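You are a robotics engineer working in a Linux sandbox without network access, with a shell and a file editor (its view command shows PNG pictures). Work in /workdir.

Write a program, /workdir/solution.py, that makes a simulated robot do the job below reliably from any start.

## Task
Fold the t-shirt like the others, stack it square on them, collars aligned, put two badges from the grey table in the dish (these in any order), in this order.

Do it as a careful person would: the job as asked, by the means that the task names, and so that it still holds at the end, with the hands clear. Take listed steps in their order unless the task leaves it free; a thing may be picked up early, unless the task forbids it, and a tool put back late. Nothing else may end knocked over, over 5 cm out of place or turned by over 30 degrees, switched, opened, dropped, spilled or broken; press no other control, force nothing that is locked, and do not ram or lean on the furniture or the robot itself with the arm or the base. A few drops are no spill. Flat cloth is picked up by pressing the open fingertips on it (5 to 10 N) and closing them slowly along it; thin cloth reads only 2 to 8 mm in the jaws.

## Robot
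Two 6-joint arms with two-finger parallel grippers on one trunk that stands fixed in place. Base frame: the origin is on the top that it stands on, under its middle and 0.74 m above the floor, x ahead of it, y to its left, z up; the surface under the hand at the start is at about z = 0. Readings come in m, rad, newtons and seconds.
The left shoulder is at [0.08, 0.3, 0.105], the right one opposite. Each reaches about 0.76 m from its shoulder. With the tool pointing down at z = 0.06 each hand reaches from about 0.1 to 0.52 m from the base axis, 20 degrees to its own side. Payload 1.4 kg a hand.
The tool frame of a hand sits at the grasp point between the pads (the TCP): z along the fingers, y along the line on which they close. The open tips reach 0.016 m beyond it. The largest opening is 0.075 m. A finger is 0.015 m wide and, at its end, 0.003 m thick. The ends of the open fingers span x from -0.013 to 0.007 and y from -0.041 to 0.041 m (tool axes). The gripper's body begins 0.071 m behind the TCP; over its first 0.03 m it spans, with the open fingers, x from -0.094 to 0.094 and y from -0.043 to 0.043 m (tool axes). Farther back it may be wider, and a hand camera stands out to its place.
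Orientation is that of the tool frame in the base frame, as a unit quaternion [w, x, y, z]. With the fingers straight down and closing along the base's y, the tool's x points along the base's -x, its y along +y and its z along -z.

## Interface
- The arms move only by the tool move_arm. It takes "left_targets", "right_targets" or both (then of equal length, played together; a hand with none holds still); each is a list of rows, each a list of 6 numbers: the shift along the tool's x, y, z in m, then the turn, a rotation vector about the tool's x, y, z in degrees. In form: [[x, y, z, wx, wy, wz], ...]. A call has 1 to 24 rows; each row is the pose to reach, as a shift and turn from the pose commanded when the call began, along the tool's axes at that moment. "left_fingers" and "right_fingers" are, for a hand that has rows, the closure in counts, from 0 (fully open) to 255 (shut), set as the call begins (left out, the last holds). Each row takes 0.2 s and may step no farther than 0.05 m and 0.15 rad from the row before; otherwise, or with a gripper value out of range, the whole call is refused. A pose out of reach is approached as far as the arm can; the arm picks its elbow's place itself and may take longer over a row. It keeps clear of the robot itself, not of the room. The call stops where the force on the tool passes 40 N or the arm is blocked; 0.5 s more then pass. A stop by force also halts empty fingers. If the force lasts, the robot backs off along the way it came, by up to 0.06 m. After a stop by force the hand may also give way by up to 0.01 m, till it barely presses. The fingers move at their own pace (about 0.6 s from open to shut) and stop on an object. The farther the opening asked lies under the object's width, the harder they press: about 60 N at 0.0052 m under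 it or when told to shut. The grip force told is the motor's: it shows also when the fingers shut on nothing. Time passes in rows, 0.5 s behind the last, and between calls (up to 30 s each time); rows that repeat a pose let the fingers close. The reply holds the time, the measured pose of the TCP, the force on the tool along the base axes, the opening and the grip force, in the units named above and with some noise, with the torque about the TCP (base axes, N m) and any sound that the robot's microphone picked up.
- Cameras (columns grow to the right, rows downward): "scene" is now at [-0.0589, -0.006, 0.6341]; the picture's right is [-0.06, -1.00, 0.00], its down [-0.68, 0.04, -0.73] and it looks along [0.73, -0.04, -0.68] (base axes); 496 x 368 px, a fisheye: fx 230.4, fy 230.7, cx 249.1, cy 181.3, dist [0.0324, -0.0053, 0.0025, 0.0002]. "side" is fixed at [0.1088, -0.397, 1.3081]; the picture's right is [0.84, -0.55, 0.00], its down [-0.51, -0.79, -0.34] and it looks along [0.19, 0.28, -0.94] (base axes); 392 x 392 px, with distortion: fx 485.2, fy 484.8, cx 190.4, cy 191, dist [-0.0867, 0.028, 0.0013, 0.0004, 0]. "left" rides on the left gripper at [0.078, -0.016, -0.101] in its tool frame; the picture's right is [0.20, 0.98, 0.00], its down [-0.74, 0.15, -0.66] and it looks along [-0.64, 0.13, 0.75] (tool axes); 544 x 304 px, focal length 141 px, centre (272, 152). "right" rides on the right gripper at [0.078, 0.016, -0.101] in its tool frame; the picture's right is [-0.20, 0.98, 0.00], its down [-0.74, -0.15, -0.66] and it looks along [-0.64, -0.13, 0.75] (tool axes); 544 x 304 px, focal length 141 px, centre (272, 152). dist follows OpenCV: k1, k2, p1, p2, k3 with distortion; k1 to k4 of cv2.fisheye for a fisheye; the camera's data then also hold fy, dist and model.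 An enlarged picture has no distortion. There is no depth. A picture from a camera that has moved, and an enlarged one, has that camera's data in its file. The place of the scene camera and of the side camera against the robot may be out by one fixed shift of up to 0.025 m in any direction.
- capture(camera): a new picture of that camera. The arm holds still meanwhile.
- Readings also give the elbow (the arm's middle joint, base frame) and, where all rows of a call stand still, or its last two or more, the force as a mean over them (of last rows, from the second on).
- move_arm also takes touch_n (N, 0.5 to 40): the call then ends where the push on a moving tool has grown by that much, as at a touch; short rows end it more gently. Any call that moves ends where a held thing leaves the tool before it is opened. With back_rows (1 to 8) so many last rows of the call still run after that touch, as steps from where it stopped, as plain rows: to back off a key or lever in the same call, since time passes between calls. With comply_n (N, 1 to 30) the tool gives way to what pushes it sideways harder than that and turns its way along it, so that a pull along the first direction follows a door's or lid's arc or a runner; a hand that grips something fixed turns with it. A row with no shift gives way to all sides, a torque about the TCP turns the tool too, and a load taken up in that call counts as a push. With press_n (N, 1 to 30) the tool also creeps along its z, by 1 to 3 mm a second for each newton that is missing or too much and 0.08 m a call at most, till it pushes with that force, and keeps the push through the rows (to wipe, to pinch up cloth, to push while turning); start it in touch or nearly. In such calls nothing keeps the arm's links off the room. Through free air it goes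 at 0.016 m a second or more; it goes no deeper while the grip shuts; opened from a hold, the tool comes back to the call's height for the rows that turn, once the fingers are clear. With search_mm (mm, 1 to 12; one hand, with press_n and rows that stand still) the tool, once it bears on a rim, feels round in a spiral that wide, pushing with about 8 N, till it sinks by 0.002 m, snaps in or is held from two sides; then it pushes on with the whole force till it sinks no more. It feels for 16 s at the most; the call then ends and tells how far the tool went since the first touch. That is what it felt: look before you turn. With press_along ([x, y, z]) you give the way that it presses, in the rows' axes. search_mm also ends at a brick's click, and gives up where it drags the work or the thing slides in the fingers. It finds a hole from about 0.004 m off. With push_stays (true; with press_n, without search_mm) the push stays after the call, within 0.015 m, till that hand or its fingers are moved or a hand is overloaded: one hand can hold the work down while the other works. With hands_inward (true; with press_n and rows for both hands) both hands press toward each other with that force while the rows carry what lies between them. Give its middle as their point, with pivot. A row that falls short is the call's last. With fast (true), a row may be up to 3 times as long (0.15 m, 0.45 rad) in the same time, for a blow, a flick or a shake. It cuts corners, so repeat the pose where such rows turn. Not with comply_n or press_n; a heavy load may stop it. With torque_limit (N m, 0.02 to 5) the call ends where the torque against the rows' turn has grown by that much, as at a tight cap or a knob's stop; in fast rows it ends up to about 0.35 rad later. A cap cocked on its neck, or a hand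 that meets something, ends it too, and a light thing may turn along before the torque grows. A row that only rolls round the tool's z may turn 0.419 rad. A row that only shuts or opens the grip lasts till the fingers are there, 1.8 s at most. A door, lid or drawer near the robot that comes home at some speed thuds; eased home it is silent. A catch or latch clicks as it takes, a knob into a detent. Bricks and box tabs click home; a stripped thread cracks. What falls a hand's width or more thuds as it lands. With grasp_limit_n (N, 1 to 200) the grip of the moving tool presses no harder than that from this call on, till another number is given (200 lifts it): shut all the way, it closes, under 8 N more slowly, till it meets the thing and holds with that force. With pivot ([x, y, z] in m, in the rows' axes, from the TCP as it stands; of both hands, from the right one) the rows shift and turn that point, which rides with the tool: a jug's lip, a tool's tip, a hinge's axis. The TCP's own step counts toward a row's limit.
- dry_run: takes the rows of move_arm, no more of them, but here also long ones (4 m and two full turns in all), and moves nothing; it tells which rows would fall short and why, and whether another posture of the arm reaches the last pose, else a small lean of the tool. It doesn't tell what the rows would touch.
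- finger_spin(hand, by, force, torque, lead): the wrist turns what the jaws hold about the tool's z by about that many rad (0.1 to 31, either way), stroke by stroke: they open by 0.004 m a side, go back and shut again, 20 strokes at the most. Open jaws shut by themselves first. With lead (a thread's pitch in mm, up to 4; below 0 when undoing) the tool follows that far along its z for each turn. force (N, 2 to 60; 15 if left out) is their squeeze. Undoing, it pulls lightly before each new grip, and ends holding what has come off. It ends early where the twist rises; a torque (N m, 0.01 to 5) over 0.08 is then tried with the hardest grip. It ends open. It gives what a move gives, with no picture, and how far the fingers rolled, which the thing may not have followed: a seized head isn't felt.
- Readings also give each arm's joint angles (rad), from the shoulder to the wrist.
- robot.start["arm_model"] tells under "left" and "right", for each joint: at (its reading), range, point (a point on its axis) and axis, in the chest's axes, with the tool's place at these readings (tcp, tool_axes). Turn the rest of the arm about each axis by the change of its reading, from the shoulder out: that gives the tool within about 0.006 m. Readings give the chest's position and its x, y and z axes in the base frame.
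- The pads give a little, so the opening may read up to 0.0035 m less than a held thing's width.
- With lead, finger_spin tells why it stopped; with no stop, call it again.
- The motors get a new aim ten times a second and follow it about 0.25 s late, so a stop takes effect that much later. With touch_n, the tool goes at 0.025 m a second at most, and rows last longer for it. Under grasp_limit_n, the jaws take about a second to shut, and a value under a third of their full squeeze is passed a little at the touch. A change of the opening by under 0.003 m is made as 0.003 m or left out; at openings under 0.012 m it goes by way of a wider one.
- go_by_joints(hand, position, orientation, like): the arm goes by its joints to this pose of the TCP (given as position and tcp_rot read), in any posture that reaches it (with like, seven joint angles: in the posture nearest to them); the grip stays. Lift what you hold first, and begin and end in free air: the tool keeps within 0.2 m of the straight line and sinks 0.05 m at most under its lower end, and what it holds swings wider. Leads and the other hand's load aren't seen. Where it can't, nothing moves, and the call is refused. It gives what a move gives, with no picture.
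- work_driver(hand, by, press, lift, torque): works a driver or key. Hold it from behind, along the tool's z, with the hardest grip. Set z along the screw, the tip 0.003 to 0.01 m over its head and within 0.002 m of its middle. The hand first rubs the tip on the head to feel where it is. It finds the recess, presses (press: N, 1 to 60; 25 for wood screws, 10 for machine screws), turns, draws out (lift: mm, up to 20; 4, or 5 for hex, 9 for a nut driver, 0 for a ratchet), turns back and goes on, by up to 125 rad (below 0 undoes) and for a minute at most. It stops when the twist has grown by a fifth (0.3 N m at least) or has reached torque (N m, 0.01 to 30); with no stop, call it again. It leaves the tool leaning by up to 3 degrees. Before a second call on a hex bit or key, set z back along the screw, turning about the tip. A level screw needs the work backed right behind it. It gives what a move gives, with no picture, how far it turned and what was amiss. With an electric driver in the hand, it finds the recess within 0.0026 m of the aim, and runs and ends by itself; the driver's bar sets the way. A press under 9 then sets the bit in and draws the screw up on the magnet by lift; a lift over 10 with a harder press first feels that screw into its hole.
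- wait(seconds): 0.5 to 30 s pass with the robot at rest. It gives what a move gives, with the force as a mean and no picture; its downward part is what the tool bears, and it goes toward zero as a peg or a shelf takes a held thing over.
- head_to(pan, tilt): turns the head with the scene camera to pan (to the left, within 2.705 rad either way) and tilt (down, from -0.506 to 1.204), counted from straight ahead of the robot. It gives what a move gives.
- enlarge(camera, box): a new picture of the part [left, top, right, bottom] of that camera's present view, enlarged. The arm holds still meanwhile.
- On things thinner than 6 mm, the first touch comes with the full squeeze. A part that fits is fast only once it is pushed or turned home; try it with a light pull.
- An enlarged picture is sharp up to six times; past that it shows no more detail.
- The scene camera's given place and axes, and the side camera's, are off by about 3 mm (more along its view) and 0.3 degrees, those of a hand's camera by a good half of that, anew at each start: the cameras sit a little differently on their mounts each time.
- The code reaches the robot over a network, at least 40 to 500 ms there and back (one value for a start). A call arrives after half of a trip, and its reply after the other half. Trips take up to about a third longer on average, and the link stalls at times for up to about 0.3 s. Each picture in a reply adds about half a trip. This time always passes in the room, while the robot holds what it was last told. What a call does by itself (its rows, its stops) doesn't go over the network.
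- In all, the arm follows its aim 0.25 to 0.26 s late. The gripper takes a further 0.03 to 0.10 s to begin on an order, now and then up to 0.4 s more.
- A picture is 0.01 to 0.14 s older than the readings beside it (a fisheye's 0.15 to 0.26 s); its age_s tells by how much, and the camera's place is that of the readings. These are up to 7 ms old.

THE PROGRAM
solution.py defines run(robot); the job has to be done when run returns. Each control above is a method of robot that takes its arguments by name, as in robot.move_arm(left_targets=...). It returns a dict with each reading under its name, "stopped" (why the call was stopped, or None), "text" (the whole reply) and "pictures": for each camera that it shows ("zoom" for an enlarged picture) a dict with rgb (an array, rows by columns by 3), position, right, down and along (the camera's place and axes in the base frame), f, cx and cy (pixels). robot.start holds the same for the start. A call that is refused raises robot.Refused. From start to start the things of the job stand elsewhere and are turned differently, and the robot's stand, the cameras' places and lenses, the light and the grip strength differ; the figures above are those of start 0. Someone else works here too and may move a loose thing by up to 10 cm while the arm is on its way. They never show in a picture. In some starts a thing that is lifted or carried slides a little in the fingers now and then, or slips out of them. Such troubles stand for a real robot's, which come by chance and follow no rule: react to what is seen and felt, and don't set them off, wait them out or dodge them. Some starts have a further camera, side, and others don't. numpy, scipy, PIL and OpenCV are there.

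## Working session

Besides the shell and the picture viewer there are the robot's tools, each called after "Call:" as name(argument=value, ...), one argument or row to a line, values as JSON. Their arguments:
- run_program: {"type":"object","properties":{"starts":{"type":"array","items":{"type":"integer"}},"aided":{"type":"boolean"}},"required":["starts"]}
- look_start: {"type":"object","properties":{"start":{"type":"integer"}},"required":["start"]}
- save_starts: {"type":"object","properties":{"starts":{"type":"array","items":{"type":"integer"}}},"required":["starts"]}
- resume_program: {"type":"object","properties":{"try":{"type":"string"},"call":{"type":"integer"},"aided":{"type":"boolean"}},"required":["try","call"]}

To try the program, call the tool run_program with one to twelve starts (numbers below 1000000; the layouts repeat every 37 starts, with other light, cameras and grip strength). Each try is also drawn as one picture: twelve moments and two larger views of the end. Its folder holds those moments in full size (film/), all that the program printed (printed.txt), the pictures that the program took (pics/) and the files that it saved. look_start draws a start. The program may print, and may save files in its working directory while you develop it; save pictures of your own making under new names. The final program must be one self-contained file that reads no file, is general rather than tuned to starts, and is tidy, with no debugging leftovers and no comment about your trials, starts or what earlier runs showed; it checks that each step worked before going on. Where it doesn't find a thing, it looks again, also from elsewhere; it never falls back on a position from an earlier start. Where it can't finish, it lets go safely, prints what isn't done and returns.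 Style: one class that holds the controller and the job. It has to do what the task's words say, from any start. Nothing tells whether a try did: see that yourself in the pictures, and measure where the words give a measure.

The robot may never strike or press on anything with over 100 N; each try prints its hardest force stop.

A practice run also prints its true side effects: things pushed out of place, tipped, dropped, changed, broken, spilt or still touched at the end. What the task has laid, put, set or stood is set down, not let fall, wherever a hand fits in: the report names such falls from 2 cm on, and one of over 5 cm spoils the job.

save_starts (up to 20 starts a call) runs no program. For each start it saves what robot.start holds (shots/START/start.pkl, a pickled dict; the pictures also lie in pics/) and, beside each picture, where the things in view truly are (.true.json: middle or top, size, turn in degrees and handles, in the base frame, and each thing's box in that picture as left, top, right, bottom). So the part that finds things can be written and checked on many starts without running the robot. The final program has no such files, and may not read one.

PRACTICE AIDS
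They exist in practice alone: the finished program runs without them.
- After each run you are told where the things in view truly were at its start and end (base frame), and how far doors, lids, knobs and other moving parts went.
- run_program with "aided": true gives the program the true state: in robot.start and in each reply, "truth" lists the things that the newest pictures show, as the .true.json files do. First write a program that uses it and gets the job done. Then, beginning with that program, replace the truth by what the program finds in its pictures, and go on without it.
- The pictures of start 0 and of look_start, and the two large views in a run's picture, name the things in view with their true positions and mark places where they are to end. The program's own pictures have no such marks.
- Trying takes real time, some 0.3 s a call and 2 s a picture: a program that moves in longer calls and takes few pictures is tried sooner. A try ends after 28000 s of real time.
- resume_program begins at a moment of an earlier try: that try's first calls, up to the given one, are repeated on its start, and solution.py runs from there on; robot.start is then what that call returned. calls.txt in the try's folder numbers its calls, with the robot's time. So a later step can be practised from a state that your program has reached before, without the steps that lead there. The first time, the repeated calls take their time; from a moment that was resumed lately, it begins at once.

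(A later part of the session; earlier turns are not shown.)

```bash
cd /workdir; cat src/e_pile.py src/f_cloth.py src/dev_tail.py src/x4.py
```

```text
    # ---------------------------------------------------------------- the pile

    @staticmethod
    def strokes():
        """The arcs along which two fingertips can steer the pile, in the pile's own frame.

        Each has the fingers' (x, y, direction of push), the pile's poses on the way, and a cost.
        """
        contacts, courses, costs = [], [], []
        for side, slant, bend in itertools.product(range(4), np.arange(-4, 5) * 0.1,
                                                   (0, 0.8, -0.8, 1.8, -1.8, 3, -3, 5, -5, 7, -7)):
            normal, depth = side * np.pi / 2, PILE[side % 2] / 2 + PILE_MARGIN
            offset = -depth * np.tan(slant) - 0.006 * bend
            if abs(offset) < 0.052:
                contact = np.clip(offset, -0.044, 0.044) * heading(normal + np.pi / 2) - (depth + 0.004) * heading(normal)
                turns = bend * 0.02 * np.arange(23)
                steps = 0.02 * np.exp(1j * (normal + slant + (turns[1:] + turns[:-1]) / 2))
                course = np.r_[0, np.cumsum(steps)]
                contacts.append([*contact[:2], normal])
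                courses.append(np.c_[course.real, course.imag, turns])
                costs.append(slant ** 2 + 0.003 * bend ** 2)
        return np.array(contacts), np.array(courses), np.array(costs)

    def can_push(self, piles, contacts, blocked):
        """Along each course of the pile, up to where the table is free and the hand has room."""
        rim = np.array([[x, y, 0] for x in (-1, 0, 1) for y in (-1, 0, 1) if x or y])
        free = piles[..., 0] < self.table_far - 0.09
        for point in rim * (np.array(PILE) / 2 + PILE_MARGIN):
            column, row = np.moveaxis(cells(compose(piles, point)).astype(int), -1, 0)
            free &= ~blocked[np.clip(row, 0, len(MAP_X) - 1), np.clip(column, 0, len(MAP_Y) - 1)]
        free[..., :2] = True
        x, y, normal = np.moveaxis(compose(piles, compose(contacts, np.array([-0.044, 0, 0]))), -1, 0)
        base = self.base("left")
        radius, azimuth = np.hypot(x - base[0], y - base[1]), np.arctan2(y - base[1], x - base[0])
        free &= y + 0.052 < self.table_left
        free &= (radius > 0.165) & (radius < 0.53) & (np.abs(wrap(normal - azimuth + np.pi)) < 1.93)
        free &= (x > 0.075) | (y > 0.45)
        return np.logical_and.accumulate(free, axis=-1)

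    def plan_push(self, goal, slack, blocked, banned):
        """The first stroke (contact, course) of the shortest series that takes the pile to the goal."""
        contacts, courses, costs = self.strokes()
        states, firsts, spent = self.pile[None], None, np.zeros(1)
        for _ in range(6):
            piles = compose(states[:, None, None], courses)
            possible = self.can_push(piles, contacts[:, None], blocked)
            possible[..., 0] = False
            if firsts is None:
                possible[:, [any(np.allclose(contact, ban, atol=0.02) for ban in banned) for contact in contacts]] = False
            state, stroke, step = np.nonzero(possible)
            if not len(state):
                break
            states, spent = piles[possible], spent[state] + costs[stroke] + 0.02 * step
            firsts = np.c_[stroke, step] if firsts is None else firsts[state]
            errors = np.c_[states[:, :2] - goal[:2], wrap(states[:, 2] - goal[2])]
            misses = np.linalg.norm(errors / slack, axis=1)
            if misses.min() < 0.7:
                stroke, step = firsts[np.argmin(np.where(misses < 0.7, misses + spent, np.inf))]
                return contacts[stroke], courses[stroke, :step + 1]
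            order = np.argsort(np.linalg.norm(errors * [1, 1, 0.15], axis=1) + 0.03 * spent)[:40000]
            distinct = np.unique(np.round(states[order] / [0.03, 0.03, 0.25]), axis=0, return_index=True)[1]
            kept = order[np.sort(distinct)[:120]]
            states, firsts, spent = states[kept], firsts[kept], spent[kept]
        raise RuntimeError("no way was found to slide the pile")

    def push_pile(self, contact, course):
        """Push with both fingertips against one side, their straight edges ahead; False if the arm cannot."""
        places = compose(compose(self.pile, course), contact)
        places = places[np.unique(np.linspace(0, len(places) - 1, 7).astype(int))]

        def touching(place, back=0.0):
            forward, across = heading(place[2]), heading(place[2] + np.pi / 2)
            for lean in np.arange(0.1, -0.21, -0.05):
                point, rotation = self.gripping("left", at_height(place, TIPS) - back * forward, across,
                                                lean * forward - Z, forward)
                if self.wall_gap("left", point, rotation) > 0.005 and self.wrist_radius("left", point, rotation) > 0.165:
                    break
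            return point + (0.04 * abs(rotation[2, 1]) + 0.008) * Z, rotation

        start, end = touching(places[0], 0.02), touching(places[-1], 0.015)
        above = self.shifted("left", 0.07 * Z, start)
        path = [touching(place) for place in places]
        if not self.feasible({"left": self.route("left", above) + [start] + path + [end]}):
            return False
        self.note('push', contact, course[-1], [self.wrist_angles('left', *path[k]).round(2).tolist() for k in (0, -1)])
        self.travel({"left": above}, opening=FULL_OPENING)
        self.move({"left": [start]}, speed=0.1)
        if self.position("left")[2] > start[0][2] + 0.012:
            self.move({"left": [above]})
            return True
        self.note(self.info('left'))
        self.move({"left": path}, speed=0.1)
        self.note(self.info('left'))
        self.pile = compose(self.pile, course[-1])
        self.move({"left": [end, self.shifted("left", 0.08 * Z, end)]})
        return True

    def shift_pile(self, goal, slack, keep_off=None):
        """Bring the pile to within the slack (x, y, yaw) of a pose, looking after each stroke."""
        blocked = (GRID[..., 1] > self.table_left + 0.01) | (GRID[..., 0] < 0.0)
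        blocked |= (GRID[..., 0] < 0.105) & (GRID[..., 1] < 0.41)
        if keep_off is not None:
            blocked |= keep_off
        for _ in range(9):
            pile = self.look_at_pile()
            if np.linalg.norm(np.r_[pile[:2] - goal[:2], wrap(pile[2] - goal[2])] / slack) < 1:
                return
            if self.pile_home is None:
                self.pile_home = pile
            banned = []
            while True:
                contact, course = self.plan_push(goal, slack, blocked, banned)
                if self.push_pile(contact, course):
                    break
                self.note('banned', contact)
                banned.append(contact)
        raise RuntimeError("the pile did not get to its place")

    # ---------------------------------------------------------------- handling cloth

    def look_at_shirt(self, z=0.004):
        self.park()
        return self.see_shirt(z)

    def see_shirt(self, z):
        """Map masks of the shirt and of its print at this height, and how strongly creases shade it."""
        picture = self.keep('shirt', self.close_up(rectangle([0.35, self.middle + 0.03], 0, 0.58, 0.76)))
        masks = colours(picture, level(z))
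        camera = picture["position"] - z * Z
        cloth = masks["cloth"] & ~box_shadow(camera, self.pile, (*PILE[:2], PILE[2] - z), PILE_MARGIN)
        parts = blobs(solid(cloth & (GRID[..., 0] < self.table_far + 0.03), 0.004))
        if not parts or area(parts[0]) < 0.008:
            raise RuntimeError("the shirt was not found")
        shade = np.log(sample(picture, level(z))[..., :2].sum(-1) + 5)
        relief = cv2.GaussianBlur(shade, (0, 0), 2) - cv2.GaussianBlur(shade, (0, 0), 8)
        inner = signed_depth(parts[0])
        self.cloth_middle = GRID[parts[0]].mean(0)
        return {"cloth": parts[0], "print": masks["print"] & parts[0], "stripes": masks["stripes"] & parts[0],
                "creases": relief[inner > min(0.05, inner.max() / 2)].std()}

    def pinch(self, grips, opening=0.04):
        """Press the open fingertips on the cloth and close them; after a miss, harder and farther in."""
        self.travel({hand: self.shifted(hand, 0.05 * Z, pose) for hand, pose in grips.items()},
                    opening=opening, height=0.12)
        for push in 6, 10, 13:
            self.move({hand: [pose] for hand, pose in grips.items()}, speed=0.15)
            self.stay(grips, 5, press_n=push)
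            self.stay(grips, 1, opening=0.0)
            self.note('pinch', *[self.info(hand) for hand in grips])
            grips = {hand: self.shifted(hand, 0.007 * unit(at_height(self.cloth_middle - pose[0][:2], 0)), pose)
                     for hand, pose in grips.items() if not 0.0012 < self.gap(hand) < 0.02}
            if not grips:
                return
            self.move({hand: [self.shifted(hand, 0.03 * Z, pose)] for hand, pose in grips.items()}, opening=opening)
        raise RuntimeError("the fingers caught no cloth")

    def holds(self, hand):
        return 0.0004 < self.gap(hand) < 0.02

    def check_hold(self, hands=HANDS):
        if not all(self.holds(hand) for hand in hands):
            raise RuntimeError("the cloth slipped out of the fingers")

    def release(self, hands=HANDS, back=0.0):
        """Let go and draw the fingers out of the cloth: straight up, or apart where the arms would meet."""
        self.stay(hands, 1, opening=max(0.028, *map(self.gap, hands)))
        out = {hand: self.shifted(hand, -back * self.rotation(hand)[:, 2] + 0.005 * Z) for hand in hands}
        for aside in 0.0, 0.04:
            paths = {hand: [pose, self.shifted(hand, 0.07 * Z + SIDE[hand] * aside * Y, pose)] for hand, pose in out.items()}
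            if self.clear(paths):
                break
        with contextlib.suppress(RuntimeError):
            self.move(paths, speed=0.24)

    def corner_grips(self, middle, yaw, width, leans, forward=0.0):
        """Poses of both hands astride the two ends of an edge that lies across the yaw.

        The hands lean in from the sides to keep clear of each other, and may be tipped forward.
        """
        along, across = heading(yaw), heading(yaw + np.pi / 2)
        tip = about(across, -forward)
        return {hand: self.gripping(hand, middle + SIDE[hand] * width / 2 * across, tip @ along,
                                    tip @ (-SIDE[hand] * np.sin(lean) * across - np.cos(lean) * Z),
                                    SIDE[hand] * across - 0.3 * along) for hand, lean in zip(HANDS, leans)}

    def carry_cloth(self, poses, speed=0.15):
        """Move both hands through pairs of poses, and check that they still hold the cloth."""
        self.move({hand: [pair[hand] for pair in poses] for hand in HANDS}, speed)
        self.check_hold()

    @staticmethod
    def measure_folded(mask):
        """Middle, yaw, length and width of a folded shirt that lies roughly along x."""
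        points = GRID[mask]
        best = None
        for yaw in np.arange(-0.4, 0.4, 0.01):
            axes = about(Z, yaw)[:2, :2]
            low, high = np.percentile(points @ axes, [1, 99], axis=0)
            if best is None or np.prod(high - low) < np.prod(best[2]):
                best = at_height(axes @ (low + high) / 2, 0), yaw, high - low
        return best[0], best[1], *(best[2] / 0.98)

import time, pickle
class Dev(ShirtJob):
    def __init__(self,robot):
        super().__init__(robot);self.t0=time.time();self.n=0
        if 'left_position' not in self.state: self.call('wait',seconds=0.5)
        self.calls=0
    def call(self,control,**a):
        self.calls=getattr(self,'calls',0)+1
        return super().call(control,**a)
    def note(self,*a):
        a=[np.round(x,3).tolist() if isinstance(x,(np.ndarray,float,np.floating)) else x for x in a]
        with open('log.txt','a') as f: print('[%5.0f|%5.0f|%3d]'%(self.state['time_s'],time.time()-self.t0,self.calls),*a,file=f)
    def info(self,h):
        s=self.state;r=self.real(h)
        return '%s p%s f%s gap%.4f'%(h[0],self.position(h).round(3).tolist(),s[r+'_force'],s[r+'_finger_gap'])
    def true(self,name): return [t for t in self.state.get('truth',[]) if t['name']==name]
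    def memory(self): return {k:v for k,v in self.__dict__.items() if k not in('robot','state','t0','n','calls')}
    def keep(self,tag,pic,**extra):
        self.n+=1
        cv2.imwrite('k%02d_%s.jpg'%(self.n,tag),pic['rgb'][:,:,::-1],[1,92])
        pickle.dump((dict(pic),{k:v for k,v in self.state.items() if k!='pictures'},self.memory(),extra),open('k%02d_%s.pkl'%(self.n,tag),'wb'))
        return pic
    def slabs(self):
        T=sorted(self.true('folded yellow t-shirt'),key=lambda t:t['centre'][2]);m=self.mirror
        return [(t['centre'][0],m*t['centre'][1],round(m*float(wrap(np.radians(t['yaw']-90))),2)) for t in T]
    def shirt(self):
        T=self.true('yellow t-shirt')
        return T and (np.array(T[0]['own_corners']+[T[0]['neck']])*[1,self.mirror,1]).round(2).tolist()
    def things(self):
        m=self.mirror
        return [(t['name'][0],t['centre'][0],m*t['centre'][1],t['centre'][2],round(m*float(wrap(np.radians(t['yaw']))),2)) for t in self.true('dish')+self.true('badge')]
def run(robot):
    c=Dev(robot);c.rounds=11;c.tries=1
    c.work();c.note('done',c.things(),c.slabs(),c.shirt())
```

```bash
cd /workdir; cat src/g_unfold.py
```

```text
    # ---------------------------------------------------------------- unfolding

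    def table_grip(self, hand, hold, least_tilt=0.0, roll=0.0):
        """The pose that best pinches cloth at a hold (x, y, closing direction), with the fingertips level."""
        point = np.array([min(hold[0], self.table_far - 0.018), hold[1], TIPS])
        rolls, tilts = np.reshape(np.meshgrid(np.arange(-1.9, 1.95, 0.1), np.arange(least_tilt, 0.75, 0.06)), (2, -1))
        yaws = self.azimuth(hand, point) + rolls
        rotations = about(Z, yaws) @ about(Y, -tilts) @ DOWN
        margins = np.minimum(*(self.joints(hand, point + lift * Z, rotations)[1] for lift in (0, 0.05)))
        costs = tilts ** 2 + 0.7 * np.cos(yaws - hold[2]) ** 2 + 0.15 * (rolls - roll) ** 2
        for rotation in rotations[margins > 0.07][np.argsort(costs[margins > 0.07])]:
            if (self.wrist_radius(hand, point, rotation) > 0.16 and self.wall_gap(hand, point, rotation) > 0.005
                    and not self.touches_pile(point, rotation)):
                return point - at_height(0.008 * rotation[:, 2], 0), rotation
        raise RuntimeError("the cloth lies out of the hand's reach")

    def approach(self, grips):
        return {hand: self.route(hand, grip, height=0.12) for hand, grip in grips.items()}

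    def hem_line(self):
        """How near the robot the hem is laid, for the collar to stay on the table."""
        return float(np.clip(self.table_far - 0.42, 0.115, 0.155))

    def lay_ends(self, width, final):
        """Where the hands end when they lay down cloth that they hold this far apart."""
        edge = rectangle(self.pile, self.pile[2], *PILE[:2])[:, 1].min() - PILE_MARGIN
        left = self.middle + width / 2
        if not final:
            left = min(max(left, 0.09), edge - 0.04)
        nearest = self.hem_line()
        radius = nearest + 0.01 + 0.01 * (not final)
        ends = {}
        for hand, y in zip(HANDS, (left, left - width)):
            aside = min(abs(y - self.base(hand)[1]), radius)
            ends[hand] = np.array([max(0.06 + np.sqrt(radius ** 2 - aside ** 2), nearest), y, 0.0])
        if final:
            ends["left"][0] = ends["right"][0] = max(end[0] for end in ends.values())
        ends["right"] = ends["left"] + width * unit(ends["right"] - ends["left"])
        return ends

    def over_end(self, hand, end, z, yaws):
        """The pose at this height on the slope down which a hand lays cloth; with yaws, the hands keep these."""
        ahead = np.interp(z, [0.04, 0.05, 0.11, 0.38, 0.47], [0.0, 0.05, 0.145, 0.41, 0.43])
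        point = np.array([min(end[0] + ahead, 0.6), end[1], z])
        low_pitch = np.interp(distance(point, self.base(hand)), [0.12, 0.17], [0.1, 0.4])
        roll = (yaws[hand] - self.azimuth(hand, point) if yaws else
                SIDE[hand] * np.interp(z, [0.04, 0.05, 0.11, 0.38], [0.7, 0.5, 0.2, 0.0]))
        return self.aimed(hand, point, np.interp(z, [0.05, 0.11, 0.38], [low_pitch, 0.5, 0.9]), 0.0, roll)

    def hanging(self, ends, yaws):
        """The poses in which the hands hold the cloth up before they lay it down."""
        points = {hand: end + [0.46 - (ends["left"][0] + ends["right"][0]) / 2, 0, 0.49] for hand, end in ends.items()}
        return {hand: self.aimed(hand, point, 0.9, 0.0, yaws[hand] - self.azimuth(hand, point) if yaws else 0.0)
                for hand, point in points.items()}

    def kept_yaws(self, grips):
        """The hands' yaws that leave the corners untwisted once the line between them lies across the table."""
        turn = wrap(np.pi / 2 - bearing(grips["left"][0] - grips["right"][0]))
        return {hand: SIDE[hand] * np.clip(SIDE[hand] * (self.azimuth(hand, point) + self.wrist_angles(hand, point, rotation)[2]
                                                         + turn), -1.7, -0.35) for hand, (point, rotation) in grips.items()}

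    def lift_paths(self, grips, ends, yaws):
        """From two grips on the table up to where the cloth hangs between the hands."""
        stations = []
        for poses in grips, self.hanging(ends, yaws):
            left, right = (poses[hand][0] for hand in HANDS)
            stations.append(np.r_[(left + right) / 2, wrap(bearing(left - right) - np.pi / 2), distance(left, right),
                                  np.ravel([self.wrist_angles(hand, *poses[hand]) for hand in HANDS])])
        paths = {hand: [self.shifted(hand, 0.07 * Z, grips[hand])] for hand in HANDS}
        for share, z in ((0.15, 0.2), (0.4, 0.33), (0.7, 0.43), (1.0, 0.49)):
            x, y, _, turn, width, *angles = stations[0] + (stations[1] - stations[0]) * share
            for hand, wrist in zip(HANDS, (angles[:3], angles[3:])):
                point = np.array([x, y, z]) + SIDE[hand] * width / 2 * heading(turn + np.pi / 2)
                paths[hand].append(self.aimed(hand, point, *wrist))
        return paths

    def plan_lay(self, left, right, final):
        """Grips by which the hands can take the cloth at these holds and lift it; None if they cannot."""
        turn = wrap(np.pi / 2 - bearing(left - right))
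        if abs(turn) > 2.0 or distance(left, right) < 0.15:
            return None
        ends = self.lay_ends(max(distance(left, right), HEM_SPAN * final), final)
        rolls = [np.clip(-SIDE[hand] * np.pi / 2 - turn - self.azimuth(hand, hold), -1.9, 1.9) if final else -0.6 * turn
                 for hand, hold in zip(HANDS, (left, right))]
        for tilts in (0.0, 0.0), (0.6, 0.0), (0.0, 0.6), (0.6, 0.6):
            try:
                grips = {hand: self.table_grip(hand, *choice) for hand, *choice in zip(HANDS, (left, right), tilts, rolls)}
            except RuntimeError:
                continue
            lifts = self.lift_paths(grips, ends, final and self.kept_yaws(grips))
            if self.feasible({hand: path + lifts[hand] for hand, path in self.approach(grips).items()}):
                return grips
            self.note('no', tilts, self.state['text'][-200:])
        return None

    def sag(self):
        """How far the upper edge of the cloth sags between the hands."""
        left, right = (point + 0.012 * rotation[:, 2] for point, rotation in map(self.pose, HANDS))
        drops = np.arange(-0.05, 0.3, 0.003)
        points = np.linspace(left, right, 100) - drops[:, None, None] * Z
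        picture = self.keep('hang', self.close_up(np.r_[points[0], points[-1] - 0.15 * Z]))
        parts = blobs(morph(colours(picture, points)["cloth"], cv2.MORPH_OPEN, 0.004))
        if not parts:
            raise RuntimeError("no cloth hangs between the hands")
        return max(float(np.percentile(drops[np.argmax(parts[0][:, 25:75], axis=0)], 90)), 0.0)

    def lay(self, grips, final):
        """Lift the cloth by two grips, draw it taut and lay it down toward the robot; where the hands end."""
        self.pinch(grips)
        width, yaws = max(distance(*map(self.position, HANDS)), HEM_SPAN * final), final and self.kept_yaws(grips)
        self.note('yaws', yaws, [self.wrist_angles(hand, *grips[hand]).round(2).tolist() for hand in HANDS])
        self.move(self.lift_paths({hand: self.pose(hand) for hand in HANDS}, self.lay_ends(width, final), yaws), speed=0.24)
        for _ in range(4):
            self.check_hold()
            sag = self.sag()
            taut = min(width + 0.65 * sag, 0.295 if final else 0.45)
            self.note('sag', width, sag, taut)
            if taut < width + 0.02 - 0.012 * final:
                break
            width = taut
            self.carry_cloth([self.hanging(self.lay_ends(width, final), yaws)])
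        ends = self.lay_ends(width, final)
        for _ in range(8):
            path = [{hand: self.over_end(hand, ends[hand], z, yaws) for hand in HANDS} for z in (0.47, 0.38, 0.11, 0.05, 0.032)]
            if self.feasible({hand: [pair[hand] for pair in path] for hand in HANDS}):
                break
            self.note('no end', self.state['text'][-200:])
            ends = {hand: end + 0.012 * X for hand, end in ends.items()}
        self.carry_cloth(path, speed=0.2)
        self.note('laid', self.info('left'), self.info('right'))
        self.release()
        return list(ends.values())

    def draw_out(self, points):
        """Lift the cloth by the corner that stands out most and lay it down as a rope; where that corner lies."""
        reach = np.linalg.norm(points - self.base("right")[:2], axis=1)
        room = (np.abs(in_frame(self.pile, points)) - np.array(PILE[:2]) / 2).max(1)
        scores = np.linalg.norm(points - points.mean(0), axis=1) - 0.6 * points[:, 1]
        scores -= (room < 0.06) | (points[:, 0] > self.table_far)
        hand = "right" if np.any(reach < 0.58) else "left"
        if hand == "right":
            scores -= (reach > 0.61) | (reach < 0.17)
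        self.pinch({hand: self.table_grip(hand, hold_at(points, points[np.argmax(scores)]))})
        if hand == "left":
            self.let_go()
            return []
        far = np.array([min(0.46, self.table_far - 0.03), self.middle + 0.17, 0.0])
        end = np.array([0.26, self.middle - 0.25, 0.0])
        self.move({hand: [self.shifted(hand, 0.15 * Z), self.aimed(hand, at_height((self.position(hand) + far) / 2, 0.42), 0.8),
                          self.aimed(hand, far + 0.48 * Z, 1.0), self.aimed(hand, far + 0.1 * (end - far) + 0.39 * Z, 0.9),
                          self.aimed(hand, far + 0.85 * (end - far) + 0.08 * Z, 0.4),
                          self.aimed(hand, end + 0.04 * Z, 0.3)]}, speed=0.24)
        self.check_hold([hand])
        self.release([hand])
        return [end]

    def let_go(self):
        """After a mishap: lower whatever cloth hangs from the hands to the table, open them and take them away."""
        hanging = [hand for hand in HANDS if self.holds(hand) and self.position(hand)[2] > 0.12]
        others = [hand for hand in HANDS if hand not in hanging]
        if others:
            with contextlib.suppress(RuntimeError):
                self.release(others)
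                self.travel({hand: self.waiting(hand, FRONT) for hand in others})
        if hanging:
            width = min(distance(*map(self.position, HANDS)), 0.3) if len(hanging) == 2 else 0.1
            with contextlib.suppress(RuntimeError):
                self.travel({hand: self.aimed(hand, [0.28, self.middle + SIDE[hand] * width / 2, 0.06], 0.6)
                             for hand in hanging}, speed=0.2, height=0.25)
            self.release(hanging)

    @staticmethod
    def holds_by_hem(points, pose, length, face_up):
        """Choices of holds (left, right, kind) on a shirt whose hem lies at a pose, the best first.

        The hem is to end near with the print down. The next three choices leave it where the hands can then
        take it so; the last two turn a shirt that lies the wrong way.
        """
        local = in_frame(pose, points)
        rim = local[(local[:, 0] < 0.02) & (np.abs(local[:, 1]) < length / 2 + 0.02)]
        hem, corners, sleeves = [], [], []
        for side in (-1, 1) if face_up else (1, -1):
            across = side * (np.max(side * rim[:, 1], initial=length / 2 - 0.02) - 0.012)
            edge = np.min(local[np.abs(local[:, 1] - across) < 0.005, 0], initial=0.03)
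            hem.append(np.r_[on_table(pose, [edge + 0.009, across]), pose[2]])
            corners.append(hold_at(points, corner_near(points, hem[-1], hem[-1][:2] - points.mean(0))))
            sleeves.append(hold_at(points, points[np.argmax(local @ [0.5, side] - (local[:, 0] < 0.7 * local[:, 0].max()))]))
        return [(*hem, "hem"), (sleeves[0], corners[0], "side"), (corners[1], sleeves[1], "side"), (*sleeves, "sleeves"),
                (*sleeves[::-1], "sleeves"), (*hem[::-1], "hem")]

    @staticmethod
    def holds_by_tips(points, ends):
        """Choices of holds on cloth that was just laid down: the newer held corner and the tip farthest away."""
        middle = points.mean(0) if len(ends) == 1 else np.mean(ends, axis=0)[:2]
        choices = []
        for end in ends[::-1]:
            corner = corner_near(points, end, end[:2] - middle)
            if len(ends) == 1:
                tip = points[np.argmax(np.linalg.norm(points - corner, axis=1))]
            else:
                tip = points[np.argmax(np.abs((points - middle) @ heading(bearing(ends[0] - ends[1]) + np.pi / 2)[:2]))]
            old, new = hold_at(points, corner), hold_at(points, tip)
            choices += [(old, new, "new right"), (new, old, "new left")][::1 if corner[1] > tip[1] else -1]
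        return choices

    def flat_pose(self, shirt):
        """The pose of a shirt that lies spread with its collar far, and how much of its hem is turned back; or None."""
        pose = centre_line(shirt)
        along, across = np.moveaxis(in_frame(pose, GRID), -1, 0)
        middle = shirt & (np.abs(across) < 0.12)
        turned = np.percentile(along[middle], 0.5) if middle.any() else 1.0
        core = (along > turned + 0.025) & (along < 0.385) & (np.abs(across) < np.interp(along, [0.3, 0.385], [0.142, 0.08]))
        spread = morph(shirt_shape(pose), cv2.MORPH_DILATE, 0.025)
        self.note('flat?', pose, turned, turned < 0.3 and shirt[core].mean(), area(shirt & ~spread))
        if turned < 0.07 and shirt[core].mean() > 0.985 and area(shirt & ~spread) < 0.002:
            return pose, turned
        return None

    def next_holds(self, view, ends, laid):
        """Choices of holds for the next lay, from what shows of the shirt and how it was laid last."""
        points, flat = GRID[view["cloth"]], self.flat_pose(view["cloth"])
        face_up = area(view["stripes"]) > 0.0005
        hem = find_hem(view["cloth"], ends)
        choices = []
        if flat:
            choices = self.holds_by_hem(points, compose(flat[0], flat[1] * X), 2 * HALF_SHIRT[0, 1], face_up)[1:-1]
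        elif hem:
            covered = abs(wrap(hem[0][2] - np.pi)) < 0.8 and area(view["print"]) < 0.0005
            choices = self.holds_by_hem(points, *hem, face_up or covered)
        elif laid[-1:] == ["hem"] and area(view["cloth"]) > 0.1:
            choices = self.holds_by_hem(points, np.r_[np.mean(ends, axis=0)[:2], 0], HEM_SPAN, face_up)[1:-1]
        choices = [choice for choice in choices if laid[-3:] != 3 * [choice[2]]]
        if ends and not (len(laid) > 4 and all(kind.startswith("new") for kind in laid[-5:])):
            choices += self.holds_by_tips(points, ends)
        return choices

    def unfold(self):
        """Lay the shirt down by ever better corners, till it lies flat and face down with its hem near; its pose."""
        ends, laid = [], []
        for _ in range(self.rounds):
            view = self.look_at_shirt()
            flat, leeway = self.flat_pose(view["cloth"]), max(laid.count("hem") - 2, 0)
            self.note('seen', area(view["cloth"]), area(view["print"]), area(view["stripes"]), view["creases"])
            if flat and area(view["print"]) < 0.0008:
                pose, turned = flat
                placed = abs(pose[2]) < 0.2 and abs(pose[1] - self.middle) < 0.05 and 0.07 < pose[0] + turned < 0.21
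                if placed and view["creases"] < 0.036 + 0.008 * leeway and turned < 0.035 + 0.01 * leeway:
                    return pose
            try:
                for left, right, kind in self.next_holds(view, ends, laid):
                    grips = self.plan_lay(left, right, kind == "hem")
                    self.note('pair', left, right, kind, grips is not None, self.calls)
                    if grips:
                        ends = self.lay(grips, kind == "hem")[::-1 if kind == "new left" else 1]
                        break
                else:
                    ends, kind = self.draw_out(GRID[view["cloth"]]), "rope"
            except RuntimeError as error:
                self.note('trouble', error)
                self.let_go()
                ends, kind = [], "failed"
            laid.append(kind)
        raise RuntimeError("the shirt could not be laid flat")
```

```bash
cd /workdir; cat src/h_fold.py; cat dev/ed.py; cat dev/seq.py dev/pick.py; cat dev/lib.py
```

```text
    # ---------------------------------------------------------------- folding

    def side_swing(self, hand, pose, side, spot, tilt, lean):
        """The grip at a spot of the shirt's side, and the arc that takes it over the fold line."""
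        place = at_height(on_table(pose, spot * [1, side]), 0)
        point, rotation = self.table_grip(hand, np.r_[place[:2], self.azimuth(hand, place) + np.pi / 2], tilt)
        radius = spot[1] - FOLD_LINE
        shift = -side * (2 * radius - 0.02) * heading(pose[2] + np.pi / 2) + 0.008 * Z
        return [self.reachable(hand, point + shift * (1 - np.cos(angle)) / 2 + 0.7 * radius * np.sin(angle) * Z,
                               about(heading(pose[2]), side * lean * angle / np.pi) @ rotation)
                for angle in np.linspace(0, np.pi, 7)]

    def plan_side(self, pose, side, sleeve, hem):
        """The hands' arcs for the spots at the sleeve and at the hem, of which one may be None."""
        own = HANDS[side < 0]
        for hands, tilts in ((own, OTHER[own]), (0.45, 0.62)), ((OTHER[own], own), (0.45, 0.0)), ((own, OTHER[own]), (0.0, 0.62)):
            with contextlib.suppress(RuntimeError):
                swings = {hand: self.side_swing(hand, pose, side, spot, tilt, lean)
                          for hand, spot, tilt, lean in zip(hands, (sleeve, hem), tilts, (0.35, 0.0)) if spot is not None}
                if self.feasible({hand: self.route(hand, swing[0], height=0.12) + swing[1:] for hand, swing in swings.items()}):
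                    self.note('side', side, hands, tilts, sleeve, hem)
                    return swings
                self.note('no side', hands, self.state['text'][-200:])
        raise RuntimeError("the hands cannot reach the shirt's side")

    def fold_side(self, pose, side):
        """Turn one side of the flat shirt over its middle, by the sleeve and the hem's corner, till neither stands out."""
        for _ in range(3):
            cloth = self.look_at_shirt()["cloth"]
            local = in_frame(pose, GRID[cloth]) * [1, side]
            self.note('profile', side, in_frame(pose, centre_line(cloth)), [np.percentile(local[np.abs(local[:, 0] - u) < 0.01, 1], [1, 99]).round(3).tolist() for u in (0.05, 0.12, 0.2, 0.28, 0.36) if np.any(np.abs(local[:, 0] - u) < 0.01)])
            beyond = local[:, 1] > FOLD_LINE + 0.04
            upper, lower = local[beyond & (local[:, 0] > 0.2)], local[beyond & (local[:, 0] < 0.12)]
            sleeve = hold_at(local, upper[np.argmax(upper @ [0.6, 1])])[:2] if len(upper) > 40 else None
            hem = lower[np.argmax(lower @ [-1, 1])] + [0.022, -0.012] if len(lower) > 40 else None
            if sleeve is None and hem is None:
                return
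            swings = self.plan_side(pose, side, sleeve, hem)
            self.pinch({hand: swing[0] for hand, swing in swings.items()})
            self.move({hand: swing[1:] for hand, swing in swings.items()}, speed=0.15)
            self.release(list(swings))
        raise RuntimeError("the shirt's side does not stay folded")

    def fold_in_half(self):
        """Lift the shoulders of the folded strip and lay them over its hem."""
        shirt = self.look_at_shirt(0.008)["cloth"]
        middle, yaw, length, width = self.measure_folded(shirt)
        along, strip = heading(yaw), np.r_[middle[:2], yaw]
        self.note('strip', middle, yaw, length, width, self.calls)
        if length < 0.33 or width > 0.24:
            raise RuntimeError("the shirt does not lie as a strip")
        edge = middle + min(length / 2 - 0.018, (self.table_far - 0.018 - middle[0]) / along[0]) * along
        span = min(width, 0.19) - 0.035
        self.pinch(self.corner_grips(edge + (TIPS + 0.002) * Z, yaw, span, (0.7, 0.7)))
        span += 0.008
        self.carry_cloth([self.corner_grips(edge + z * Z, yaw, span, (0.6, 0.6), forward)
                          for z, forward in ((0.12, 0.3), (0.25, 0.7))])
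        hem = np.percentile(in_frame(strip, GRID[self.see_shirt(0.008)["cloth"]])[:, 0], 0.5)
        self.note('hem', hem)
        self.carry_cloth([self.corner_grips(middle + (hem + length - 0.435 + ahead) * along + z * Z, yaw, span, (lean, lean), forward)
                          for ahead, z, lean, forward in ((0.17, 0.2, 0.5, 0.9), (0.07, 0.125, 0.45, 1.0), (0.0, 0.06, 0.4, 1.0))])
        self.release(back=0.03)

    def look_at_package(self):
        """Pose and size of the folded shirt and the place of its print on it, if it is folded like the others."""
        view = self.look_at_shirt(0.012)
        middle, yaw, length, width = self.measure_folded(view["cloth"])
        pose = np.r_[middle[:2], yaw]
        if area(view["print"]) < 0.003:
            raise RuntimeError("the folded shirt does not show its front")
        mark = in_frame(pose, GRID[view["print"]].mean(0))
        fill = area(view["cloth"]) / length / width
        self.note('package', pose, length, width, fill, area(view["print"]), mark, view["creases"], self.shirt(), self.calls)
        if not (0.19 < length < 0.26 and 0.15 < width < 0.22 and fill > 0.85 and abs(mark[1]) < 0.03):
            raise RuntimeError("the shirt is not folded neatly")
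        return pose, length, width, mark

    # ---------------------------------------------------------------- stacking

    def stack(self):
        """Lift the folded shirt by the corners of its fold and draw it onto the pile."""
        pose, length, width, mark = self.look_at_package()
        yaw, inset, span, leans = pose[2], 0.018, width - 0.036, (0.2, 0.7)
        edge = at_height(pose, 0) + (length / 2 - inset) * heading(yaw)
        self.pinch(self.corner_grips(edge + (TIPS + 0.002) * Z, yaw, span, leans), opening=0.05)
        span += 0.008
        self.carry_cloth([self.corner_grips(edge - back * heading(yaw) + z * Z, yaw, span, leans, forward)
                          for back, z, forward in ((0.01, 0.1, 0.1), (0.06, 0.19, 0.3), (0.12, 0.3, 0.5))])
        self.keep('hang', self.close_up([[0.3, y, z] for y in (-0.2, 0.35) for z in (0, 0.4)]))

        def over_pile(ahead, z, forward):
            spot = at_height(self.pile, PILE[2] + z) + ahead * heading(self.pile[2])
            return self.corner_grips(spot, self.pile[2], span, leans, forward)

        near, far = -PILE[0] / 2 - PILE_MARGIN, length / 2 - inset
        self.carry_cloth([over_pile(near - 0.015, 0.24, 0.5), over_pile(near - 0.015, 0.19, 0.4)])
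        self.keep('hang', self.close_up([[0.3, y, z] for y in (0.0, 0.45) for z in (0, 0.35)]))
        self.stacked = True
        self.carry_cloth([over_pile(near + 0.06, 0.155, 0.3), over_pile(near + 0.14, 0.095, 0.1),
                          over_pile(far, TIPS + 0.008, 0.0)], speed=0.12)
        self.note('laid', self.info('left'), self.info('right'))
        self.release(back=0.02)
        self.check_stack(mark)

    def check_stack(self, mark):
        """See that the print shows where it should on the pile, and that no cloth stands out."""
        self.park()
        picture = self.keep('stack', self.close_up(rectangle(self.pile, 0, 0.4, 0.4) + 0.05 * Z))
        size = (*PILE[:2], PILE[2] + PACKAGE_HEIGHT)
        bounds = box_shadow(picture["position"], self.pile, size, PILE_MARGIN + 0.02)
        stray = solid(colours(picture, level(0))["cloth"], 0.004) & ~bounds & (GRID[..., 0] < self.table_far + 0.08)
        marks = colours(picture, level(PILE[2] + 0.014))["print"] & filled(rectangle(self.pile, self.pile[2], 0.24, 0.19))
        offset = in_frame(self.pile, GRID[marks].mean(0)) - mark if marks.any() else np.ones(2)
        self.note('stacked', area(stray), area(marks), offset, self.pile, self.slabs(), self.shirt(), [(t['centre'], t['size'], t['yaw']) for t in self.true('yellow t-shirt')])
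        if area(stray) > 0.002 or np.abs(offset).max() > 0.04:
            raise RuntimeError("the shirt does not lie square on the pile")

    def unstack(self):
        """Take the shirt off the pile again."""
        self.park()
        try:
            self.see_shirt(0.004)
        except RuntimeError:
            self.cloth_middle = self.pile[:2]
            self.pinch({"left": self.aimed("left", at_height(self.pile, PILE[2] + TIPS + 0.008))})
            self.move({"left": [self.aimed("left", at_height(self.pile, 0.42), 0.7)]})
            self.let_go()
        else:
            self.draw_out(GRID[self.see_shirt(0.004)["cloth"]])
        self.stacked = False

    # ---------------------------------------------------------------- the job

    def make_room(self):
        """Slide the pile aside if the spread shirt would reach it."""
        pile = self.look_at_pile()
        spread = morph(shirt_shape(np.array([self.hem_line() - 0.02, self.middle, 0.0])), cv2.MORPH_DILATE, 0.012)
        if area(spread & filled(rectangle(pile, pile[2], *np.add(PILE[:2], 2 * PILE_MARGIN)))) > 0.001:
            self.shift_pile(np.array([0.28, min(self.middle + 0.335, self.table_left - 0.19), 0.0]), [0.03, 0.02, 0.2])

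    def fetch_pile(self):
        """Slide the pile to where both hands reach over it."""
        keep_off = morph(self.look_at_shirt(0.012)["cloth"], cv2.MORPH_DILATE, 0.02)
        self.shift_pile(np.array([0.365, np.clip(self.table_left - 0.235, 0.22, 0.27), 0.0]), [0.03, 0.03, 0.25], keep_off)

    def return_pile(self):
        if self.pile_home is not None:
            self.shift_pile(self.pile_home, [0.025, 0.025, 0.25])

    def attempt(self, step, *arguments, tries=3):
        """Carry out a step; after a failure let go and begin it again."""
        for remaining in reversed(range(tries)):
            try:
                return step(*arguments)
            except RuntimeError as error:
                print(f"{step.__name__}: {error}")
                self.note('FAIL', step.__name__, error)
                self.let_go()
                if not remaining:
                    raise

    def fold_and_stack(self):
        if self.stacked:
            self.attempt(self.unstack)
        self.attempt(self.make_room)
        self.attempt(self.clear_table)
        pose = self.unfold()
        self.note('unfolded', self.calls)
        for side in -1, 1:
            self.attempt(self.fold_side, pose, side)
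        self.attempt(self.fold_in_half, tries=2)
        self.look_at_package()
        self.attempt(self.fetch_pile)
        self.note('stacking', self.calls)
        self.attempt(self.stack, tries=2)

    def work(self):
        """Do the job, and tell what is left undone."""
        try:
            self.attempt(self.survey)
        except RuntimeError:
            print("Nothing is done: the table and the pile were not found.")
            return
        for step, undone in ((self.fold_and_stack, "the shirt is not folded and stacked"),
                             (self.return_pile, "the pile is not back in its place"),
                             (self.return_dish, "the dish is not back in its place"),
                             (self.put_badges, "the two badges are not in the dish"),
                             (self.park, "the hands are not back at rest")):
            try:
                self.attempt(step, tries=self.tries if step == self.fold_and_stack else 3)
            except RuntimeError:
                print(f"Not done: {undone}.")
import re
def sub(f,old,new,n=1):
    s=open('/workdir/src/'+f).read();assert old in s,(f,old[:60]);open('/workdir/src/'+f,'w').write(s.replace(old,new) if n==0 else s.replace(old,new,n))
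def func(f,name,new):
    """replace a def (method or function) by new text"""
    s=open('/workdir/src/'+f).read()
    m=re.search(r'^( *)(@staticmethod\n *)?def %s\(.*?(?=^\1(?:def |@)|\Z)'%name,s,re.S|re.M);assert m,name
    old=m.group(0);tail=old[len(old.rstrip('\n')):]
    open('/workdir/src/'+f,'w').write(s[:m.start()]+(new.strip('\n')+tail if new else '')+s[m.end():])
#!/usr/bin/env python3
# seq.py out tag dirs... : top views of kept pictures, a row per try
from lib import *
out,tag=sys.argv[1:3];N=int(os.environ.get('N',8));Z=float(os.environ.get('Z',0.7));ims=[];F=int(os.environ.get('F',0))
for d in sys.argv[3:]:
    row=[]
    for f in sorted(glob.glob('/workdir/'+d+'/k*_%s.pkl'%tag),key=lambda f:int(os.path.basename(f)[1:].split('_')[0]))[F:][:N]:
        pic,st,mem,_=load(f);im=S.sample(pic,S.level(0.004)).astype(np.uint8)
        T=[t for t in st.get('truth',[]) if t['name']=='yellow t-shirt']
        im=np.ascontiguousarray(im[30:320,255:615]);im=cv2.resize(np.clip(im*(150/max(np.median(im),40)),0,255).astype(np.uint8),None,fx=Z,fy=Z,interpolation=cv2.INTER_AREA)
        if T:
            for k,p in enumerate(T[0]['own_corners']+[T[0]['neck']]):
                q=((S.cells(np.array(p)*[1,mem['mirror'],1])-[255,30])*Z).astype(int);cv2.putText(im,'0123n'[k],(q[0]-4,q[1]+4),0,0.4,(255,0,0),1)
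        row.append(label(im,d.split('start')[-1]+' '+os.path.basename(f)[:3]))
    if row: ims+=row+[row[0]*0]*(N-len(row))
show(ims,N,out)
#!/usr/bin/env python3
# pick.py out cols run start:k ... : large top views
from lib import *
out,N,run=sys.argv[1],int(sys.argv[2]),sys.argv[3];Z=float(os.environ.get('Z',1.6));ims=[]
for a in sys.argv[4:]:
    s,k=a.split(':');f=glob.glob('/workdir/runs/%s_start%s/k%02d_*.pkl'%(run,s,int(k)))[0]
    pic,st,mem,_=load(f)
    g=np.stack(np.meshgrid(np.arange(0.62,0.08,-0.002/Z),np.arange(mem['middle']+0.3,mem['middle']-0.3,-0.002/Z),indexing='ij'),-1)
    im=S.sample(pic,np.dstack([g,np.full(g.shape[:2],0.004)]));im=np.ascontiguousarray(np.clip(im*(150/max(np.median(im),40)),0,255).astype(np.uint8))
    px=lambda p:(int((mem['middle']+0.3-p[1])/0.002*Z),int((0.62-p[0])/0.002*Z))
    T=[t for t in st.get('truth',[]) if t['name']=='yellow t-shirt']
    if T:
        for k_,p in enumerate(T[0]['own_corners']+[T[0]['neck']]):
            q=px(np.array(p)*[1,mem['mirror'],1]);cv2.circle(im,q,3,(255,0,0),-1);cv2.putText(im,'0123n'[k_]+' %d'%(p[2]*1000),(q[0]+3,q[1]-3),0,0.4,(255,0,0),1)
    for x in np.arange(0.1,0.62,0.1): cv2.putText(im,'-%.1f'%x,(0,px([x,0])[1]+4),0,0.35,(0,0,0),1)
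    ims.append(label(im,a))
show(ims,N,out)
import sys,pickle,glob,os,numpy as np,cv2,importlib.util
sp=importlib.util.spec_from_file_location('sol','/workdir/solution.py');S=importlib.util.module_from_spec(sp);sp.loader.exec_module(S)
def load(f): return pickle.load(open(f,'rb'))
def show(ims,cols,out='a',q=88):
    ims=[np.clip(i,0,255).astype(np.uint8) for i in ims];H=max(i.shape[0] for i in ims);W=max(i.shape[1] for i in ims)
    ims=[np.pad(i,((0,H-i.shape[0]),(0,W-i.shape[1]),(0,0))) for i in ims]
    while len(ims)%cols: ims.append(ims[0]*0)
    cv2.imwrite('/workdir/v/%s.jpg'%out,np.vstack([np.hstack(ims[i:i+cols]) for i in range(0,len(ims),cols)])[:,:,::-1],[1,q])
def label(im,t):
    im=np.ascontiguousarray(np.clip(im,0,255).astype(np.uint8));cv2.putText(im,str(t),(3,13),0,0.45,(255,255,255));return im
def job(state,mem=None):
    class R: start=state;Refused=KeyError
    c=S.ShirtJob(R);c.note=lambda *a:None;c.keep=lambda t,p,**k:p
    if mem: c.__dict__.update(mem)
    return c
```

```bash
cd /workdir; cat src/x2.py src/x3.py src/x1.py; grep -H "unfolded" runs/043_start*/log.txt; ls runs | tail -30; grep -A40 unfolded runs/043_start0/log.txt | cut -c1-260
```

```text
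def run(robot):
    c=Dev(robot);c.call('head_to',pan=0.0,tilt=HEAD_TILT);c.park(FRONT,FRONT);c.scene();c.calibrate();c.find_table(c.scene())
    g=c.gripping('right',[0.42,-0.02,0.2],X,unit([0.7,0,-0.7])*0+[0,0,-1],-Y)
    g=(g[0],about(Y,0.0)@g[1])
    c.travel({'right':g},opening=0.075);c.stay(['right'],2)
    c.keep('hand',c.close_up([c.position('right')+[0,s*0.13,z] for s in(-1,1) for z in(-0.05,0.2)]))
    c.park(FRONT,FRONT)
    for way,lean in ((-1,0.2),(-1,0.35),(1,0.0)):
      for n in (0,0.4):
        c.note('way',way,'lean',lean,'normal',n)
        for y in (0.3,0.26,0.22,0.18,0.14):
            out=''
            for x in (0.12,0.14,0.16,0.18,0.2,0.22,0.25):
                f=heading(n);p,R=c.gripping('left',[x,y,0.028],heading(n+np.pi/2),lean*f-Z,way*f)
                tl=np.arccos(np.clip(R[:,2]@unit(lean*f-Z),-1,1))
                ok=tl<0.1 and c.joints('left',p,R)[1]>0.03
                out+=' j' if not ok else ' O' if c.feasible({'left':c.route('left',(p,R))}) else ' w' if c.wall_gap('left',p,R)<0 else ' b'
            c.note(y,out)
def run(robot):
    c=Dev(robot)
    try:
        c.survey();c.clear_table();c.note('cleared');c.return_dish();c.note('returned');c.put_badges();c.note('done')
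    except RuntimeError as e: c.note('failed',e)
def run(robot):
    c=Dev(robot);c.call('head_to',pan=0.0,tilt=HEAD_TILT);c.park(FRONT,FRONT);c.scene();c.calibrate();c.find_table(c.scene())
    c.pile=np.array([0.264,0.234,0]);c.middle=-0.04
    try:
        c.shift_pile(np.array([0.365,0.22,0]),[0.03,0.03,0.25],morph(c.look_at_shirt(0.012)[0],cv2.MORPH_DILATE,0.02))
        c.stack();c.look_at_pile();c.keep('side',c.placed(c.call('capture',camera='side')['pictures']['side'],0));c.note(c.shirt(),c.true('yellow t-shirt'))
        c.shift_pile(c.pile_home,[0.025,0.025,0.25]);c.note(c.shirt())
    except RuntimeError as e: c.note('failed',e)
runs/043_start0/log.txt:[  185|  560|117] unfolded 117
runs/043_start2/log.txt:[  233| 1000|135] unfolded 135
runs/043_start22/log.txt:[  353| 1331|212] unfolded 212
runs/043_start3/log.txt:[  285|  733|217] unfolded 217
runs/043_start34/log.txt:[   82|  368| 67] unfolded 67
runs/043_start5/log.txt:[  304| 1236|206] unfolded 206
041_start23
041_start25
041_start30
041_start34
041_start7
041_start9
042_start0
042_start1
042_start2
042_start20
042_start21
042_start22
042_start23
042_start25
042_start34
042_start4
042_start7
042_start9
043_start0
043_start18
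043_start2
043_start20
043_start21
043_start22
043_start26
043_start3
043_start34
043_start5
043_start6
043_start7
[  185|  560|117] unfolded 117
[  185|  561|118] profile -1 [-0.0, -0.0] [[-0.157, 0.148], [-0.153, 0.15], [-0.146, 0.153], [-0.163, 0.152], [-0.153, 0.174]]
[  185|  561|119] side -1 ('right', 'left') (0.45, 0.62) [0.348, 0.162] [0.02, 0.128]
[  198|  615|124] pinch r p[0.461, -0.208, 0.024] f[-3.2, -0.7, 5.3] gap0.0040 l p[0.14, -0.156, 0.026] f[-0.9, 3.2, 4.3] gap0.0037
[  207|  664|131] profile -1 [-0.011, 0.05] [[-0.156, 0.083], [-0.153, 0.09], [-0.148, 0.097], [-0.162, 0.099], [-0.147, 0.097]]
[  207|  665|132] profile 1 [-0.011, 0.05] [[-0.083, 0.156], [-0.09, 0.153], [-0.097, 0.148], [-0.098, 0.162], [-0.097, 0.147]]
[  207|  666|133] side 1 ('left', 'right') (0.45, 0.62) [0.337, 0.144] [0.035, 0.142]
[  221|  721|138] pinch l p[0.479, 0.092, 0.019] f[-3.2, 1.5, 5.6] gap0.0035 r p[0.177, 0.123, 0.029] f[-0.9, -2.2, 4.7] gap0.0033
[  229|  772|145] profile 1 [-0.014, -0.014] [[-0.079, 0.061], [-0.087, 0.067], [-0.095, 0.089], [-0.098, 0.084], [-0.098, 0.084]]
[  229|  774|146] strip [0.321, -0.04, 0.0] -0.11 0.409 0.184 146
[  243|  828|151] pinch l p[0.514, 0.001, 0.022] f[-2.6, 1.1, 4.4] gap0.0026 r p[0.498, -0.125, 0.024] f[-0.2, -1.0, 6.5] gap0.0026
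[  246|  856|153] hem -0.052
[  256|  915|160] package [0.346, -0.049, -0.06] 0.223 0.207 0.953 0.006 [0.048, -0.003] 0.07199999690055847 [[0.28, -0.14, 0.01], [0.29, 0.01, 0.02], [0.35, 0.01, 0.02], [0.31, -0.05, 0.0], [0.24, -0.01, 0.0]] 160
[  264|  924|165] pile seen [0.351, 0.474, 0.381] 0.975 []
[  264|  925|166] push [0.021, 0.102, 4.712] [-0.055, -0.191, -0.36] [[0.04, 0.09, 1.16], [-0.02, -0.1, 1.36]]
[  271|  929|168] l p[0.324, 0.593, 0.033] f[-3.9, -4.9, 0.3] gap0.0748
[  275|  938|169] l p[0.391, 0.382, 0.029] f[4.2, 3.4, -0.3] gap0.0748
[  280|  944|172] pile seen [0.391, 0.283, 0.112] 0.975 [(0.385, 0.281, 0.07), (0.381, 0.277, 0.12), (0.389, 0.285, 0.1)]
[  280|  945|173] push [0.118, 0.005, 3.142] [-0.02, -0.003, -0.06] [[-0.02, -0.01, 0.11], [-0.08, -0.01, 0.08]]
[  284|  947|175] l p[0.529, 0.303, 0.032] f[-7.0, -0.4, -0.9] gap0.0748
[  285|  950|176] l p[0.494, 0.29, 0.031] f[8.1, 1.0, 3.6] gap0.0748
[  289|  955|179] pile seen [0.38, 0.28, 0.109] 1.0 [(0.373, 0.277, 0.07), (0.37, 0.273, 0.12), (0.377, 0.281, 0.1)]
[  289|  955|179] stacking 179
[  289|  956|180] package [0.346, -0.049, -0.07] 0.223 0.207 0.953 0.006 [0.048, -0.002] 0.07100000232458115 [[0.28, -0.14, 0.01], [0.29, 0.01, 0.02], [0.35, 0.01, 0.02], [0.31, -0.05, 0.0], [0.24, -0.01, 0.0]] 180
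[  298|  995|185] pinch l p[0.444, 0.029, 0.023] f[-3.5, 3.0, 5.5] gap0.0055 r p[0.428, -0.132, 0.024] f[-3.9, -1.0, 6.6] gap0.0053
[  309| 1090|190] laid l p[0.464, 0.381, 0.095] f[-6.3, -4.2, -1.6] gap0.0053 r p[0.482, 0.199, 0.098] f[-10.2, -5.4, -0.9] gap0.0053
```

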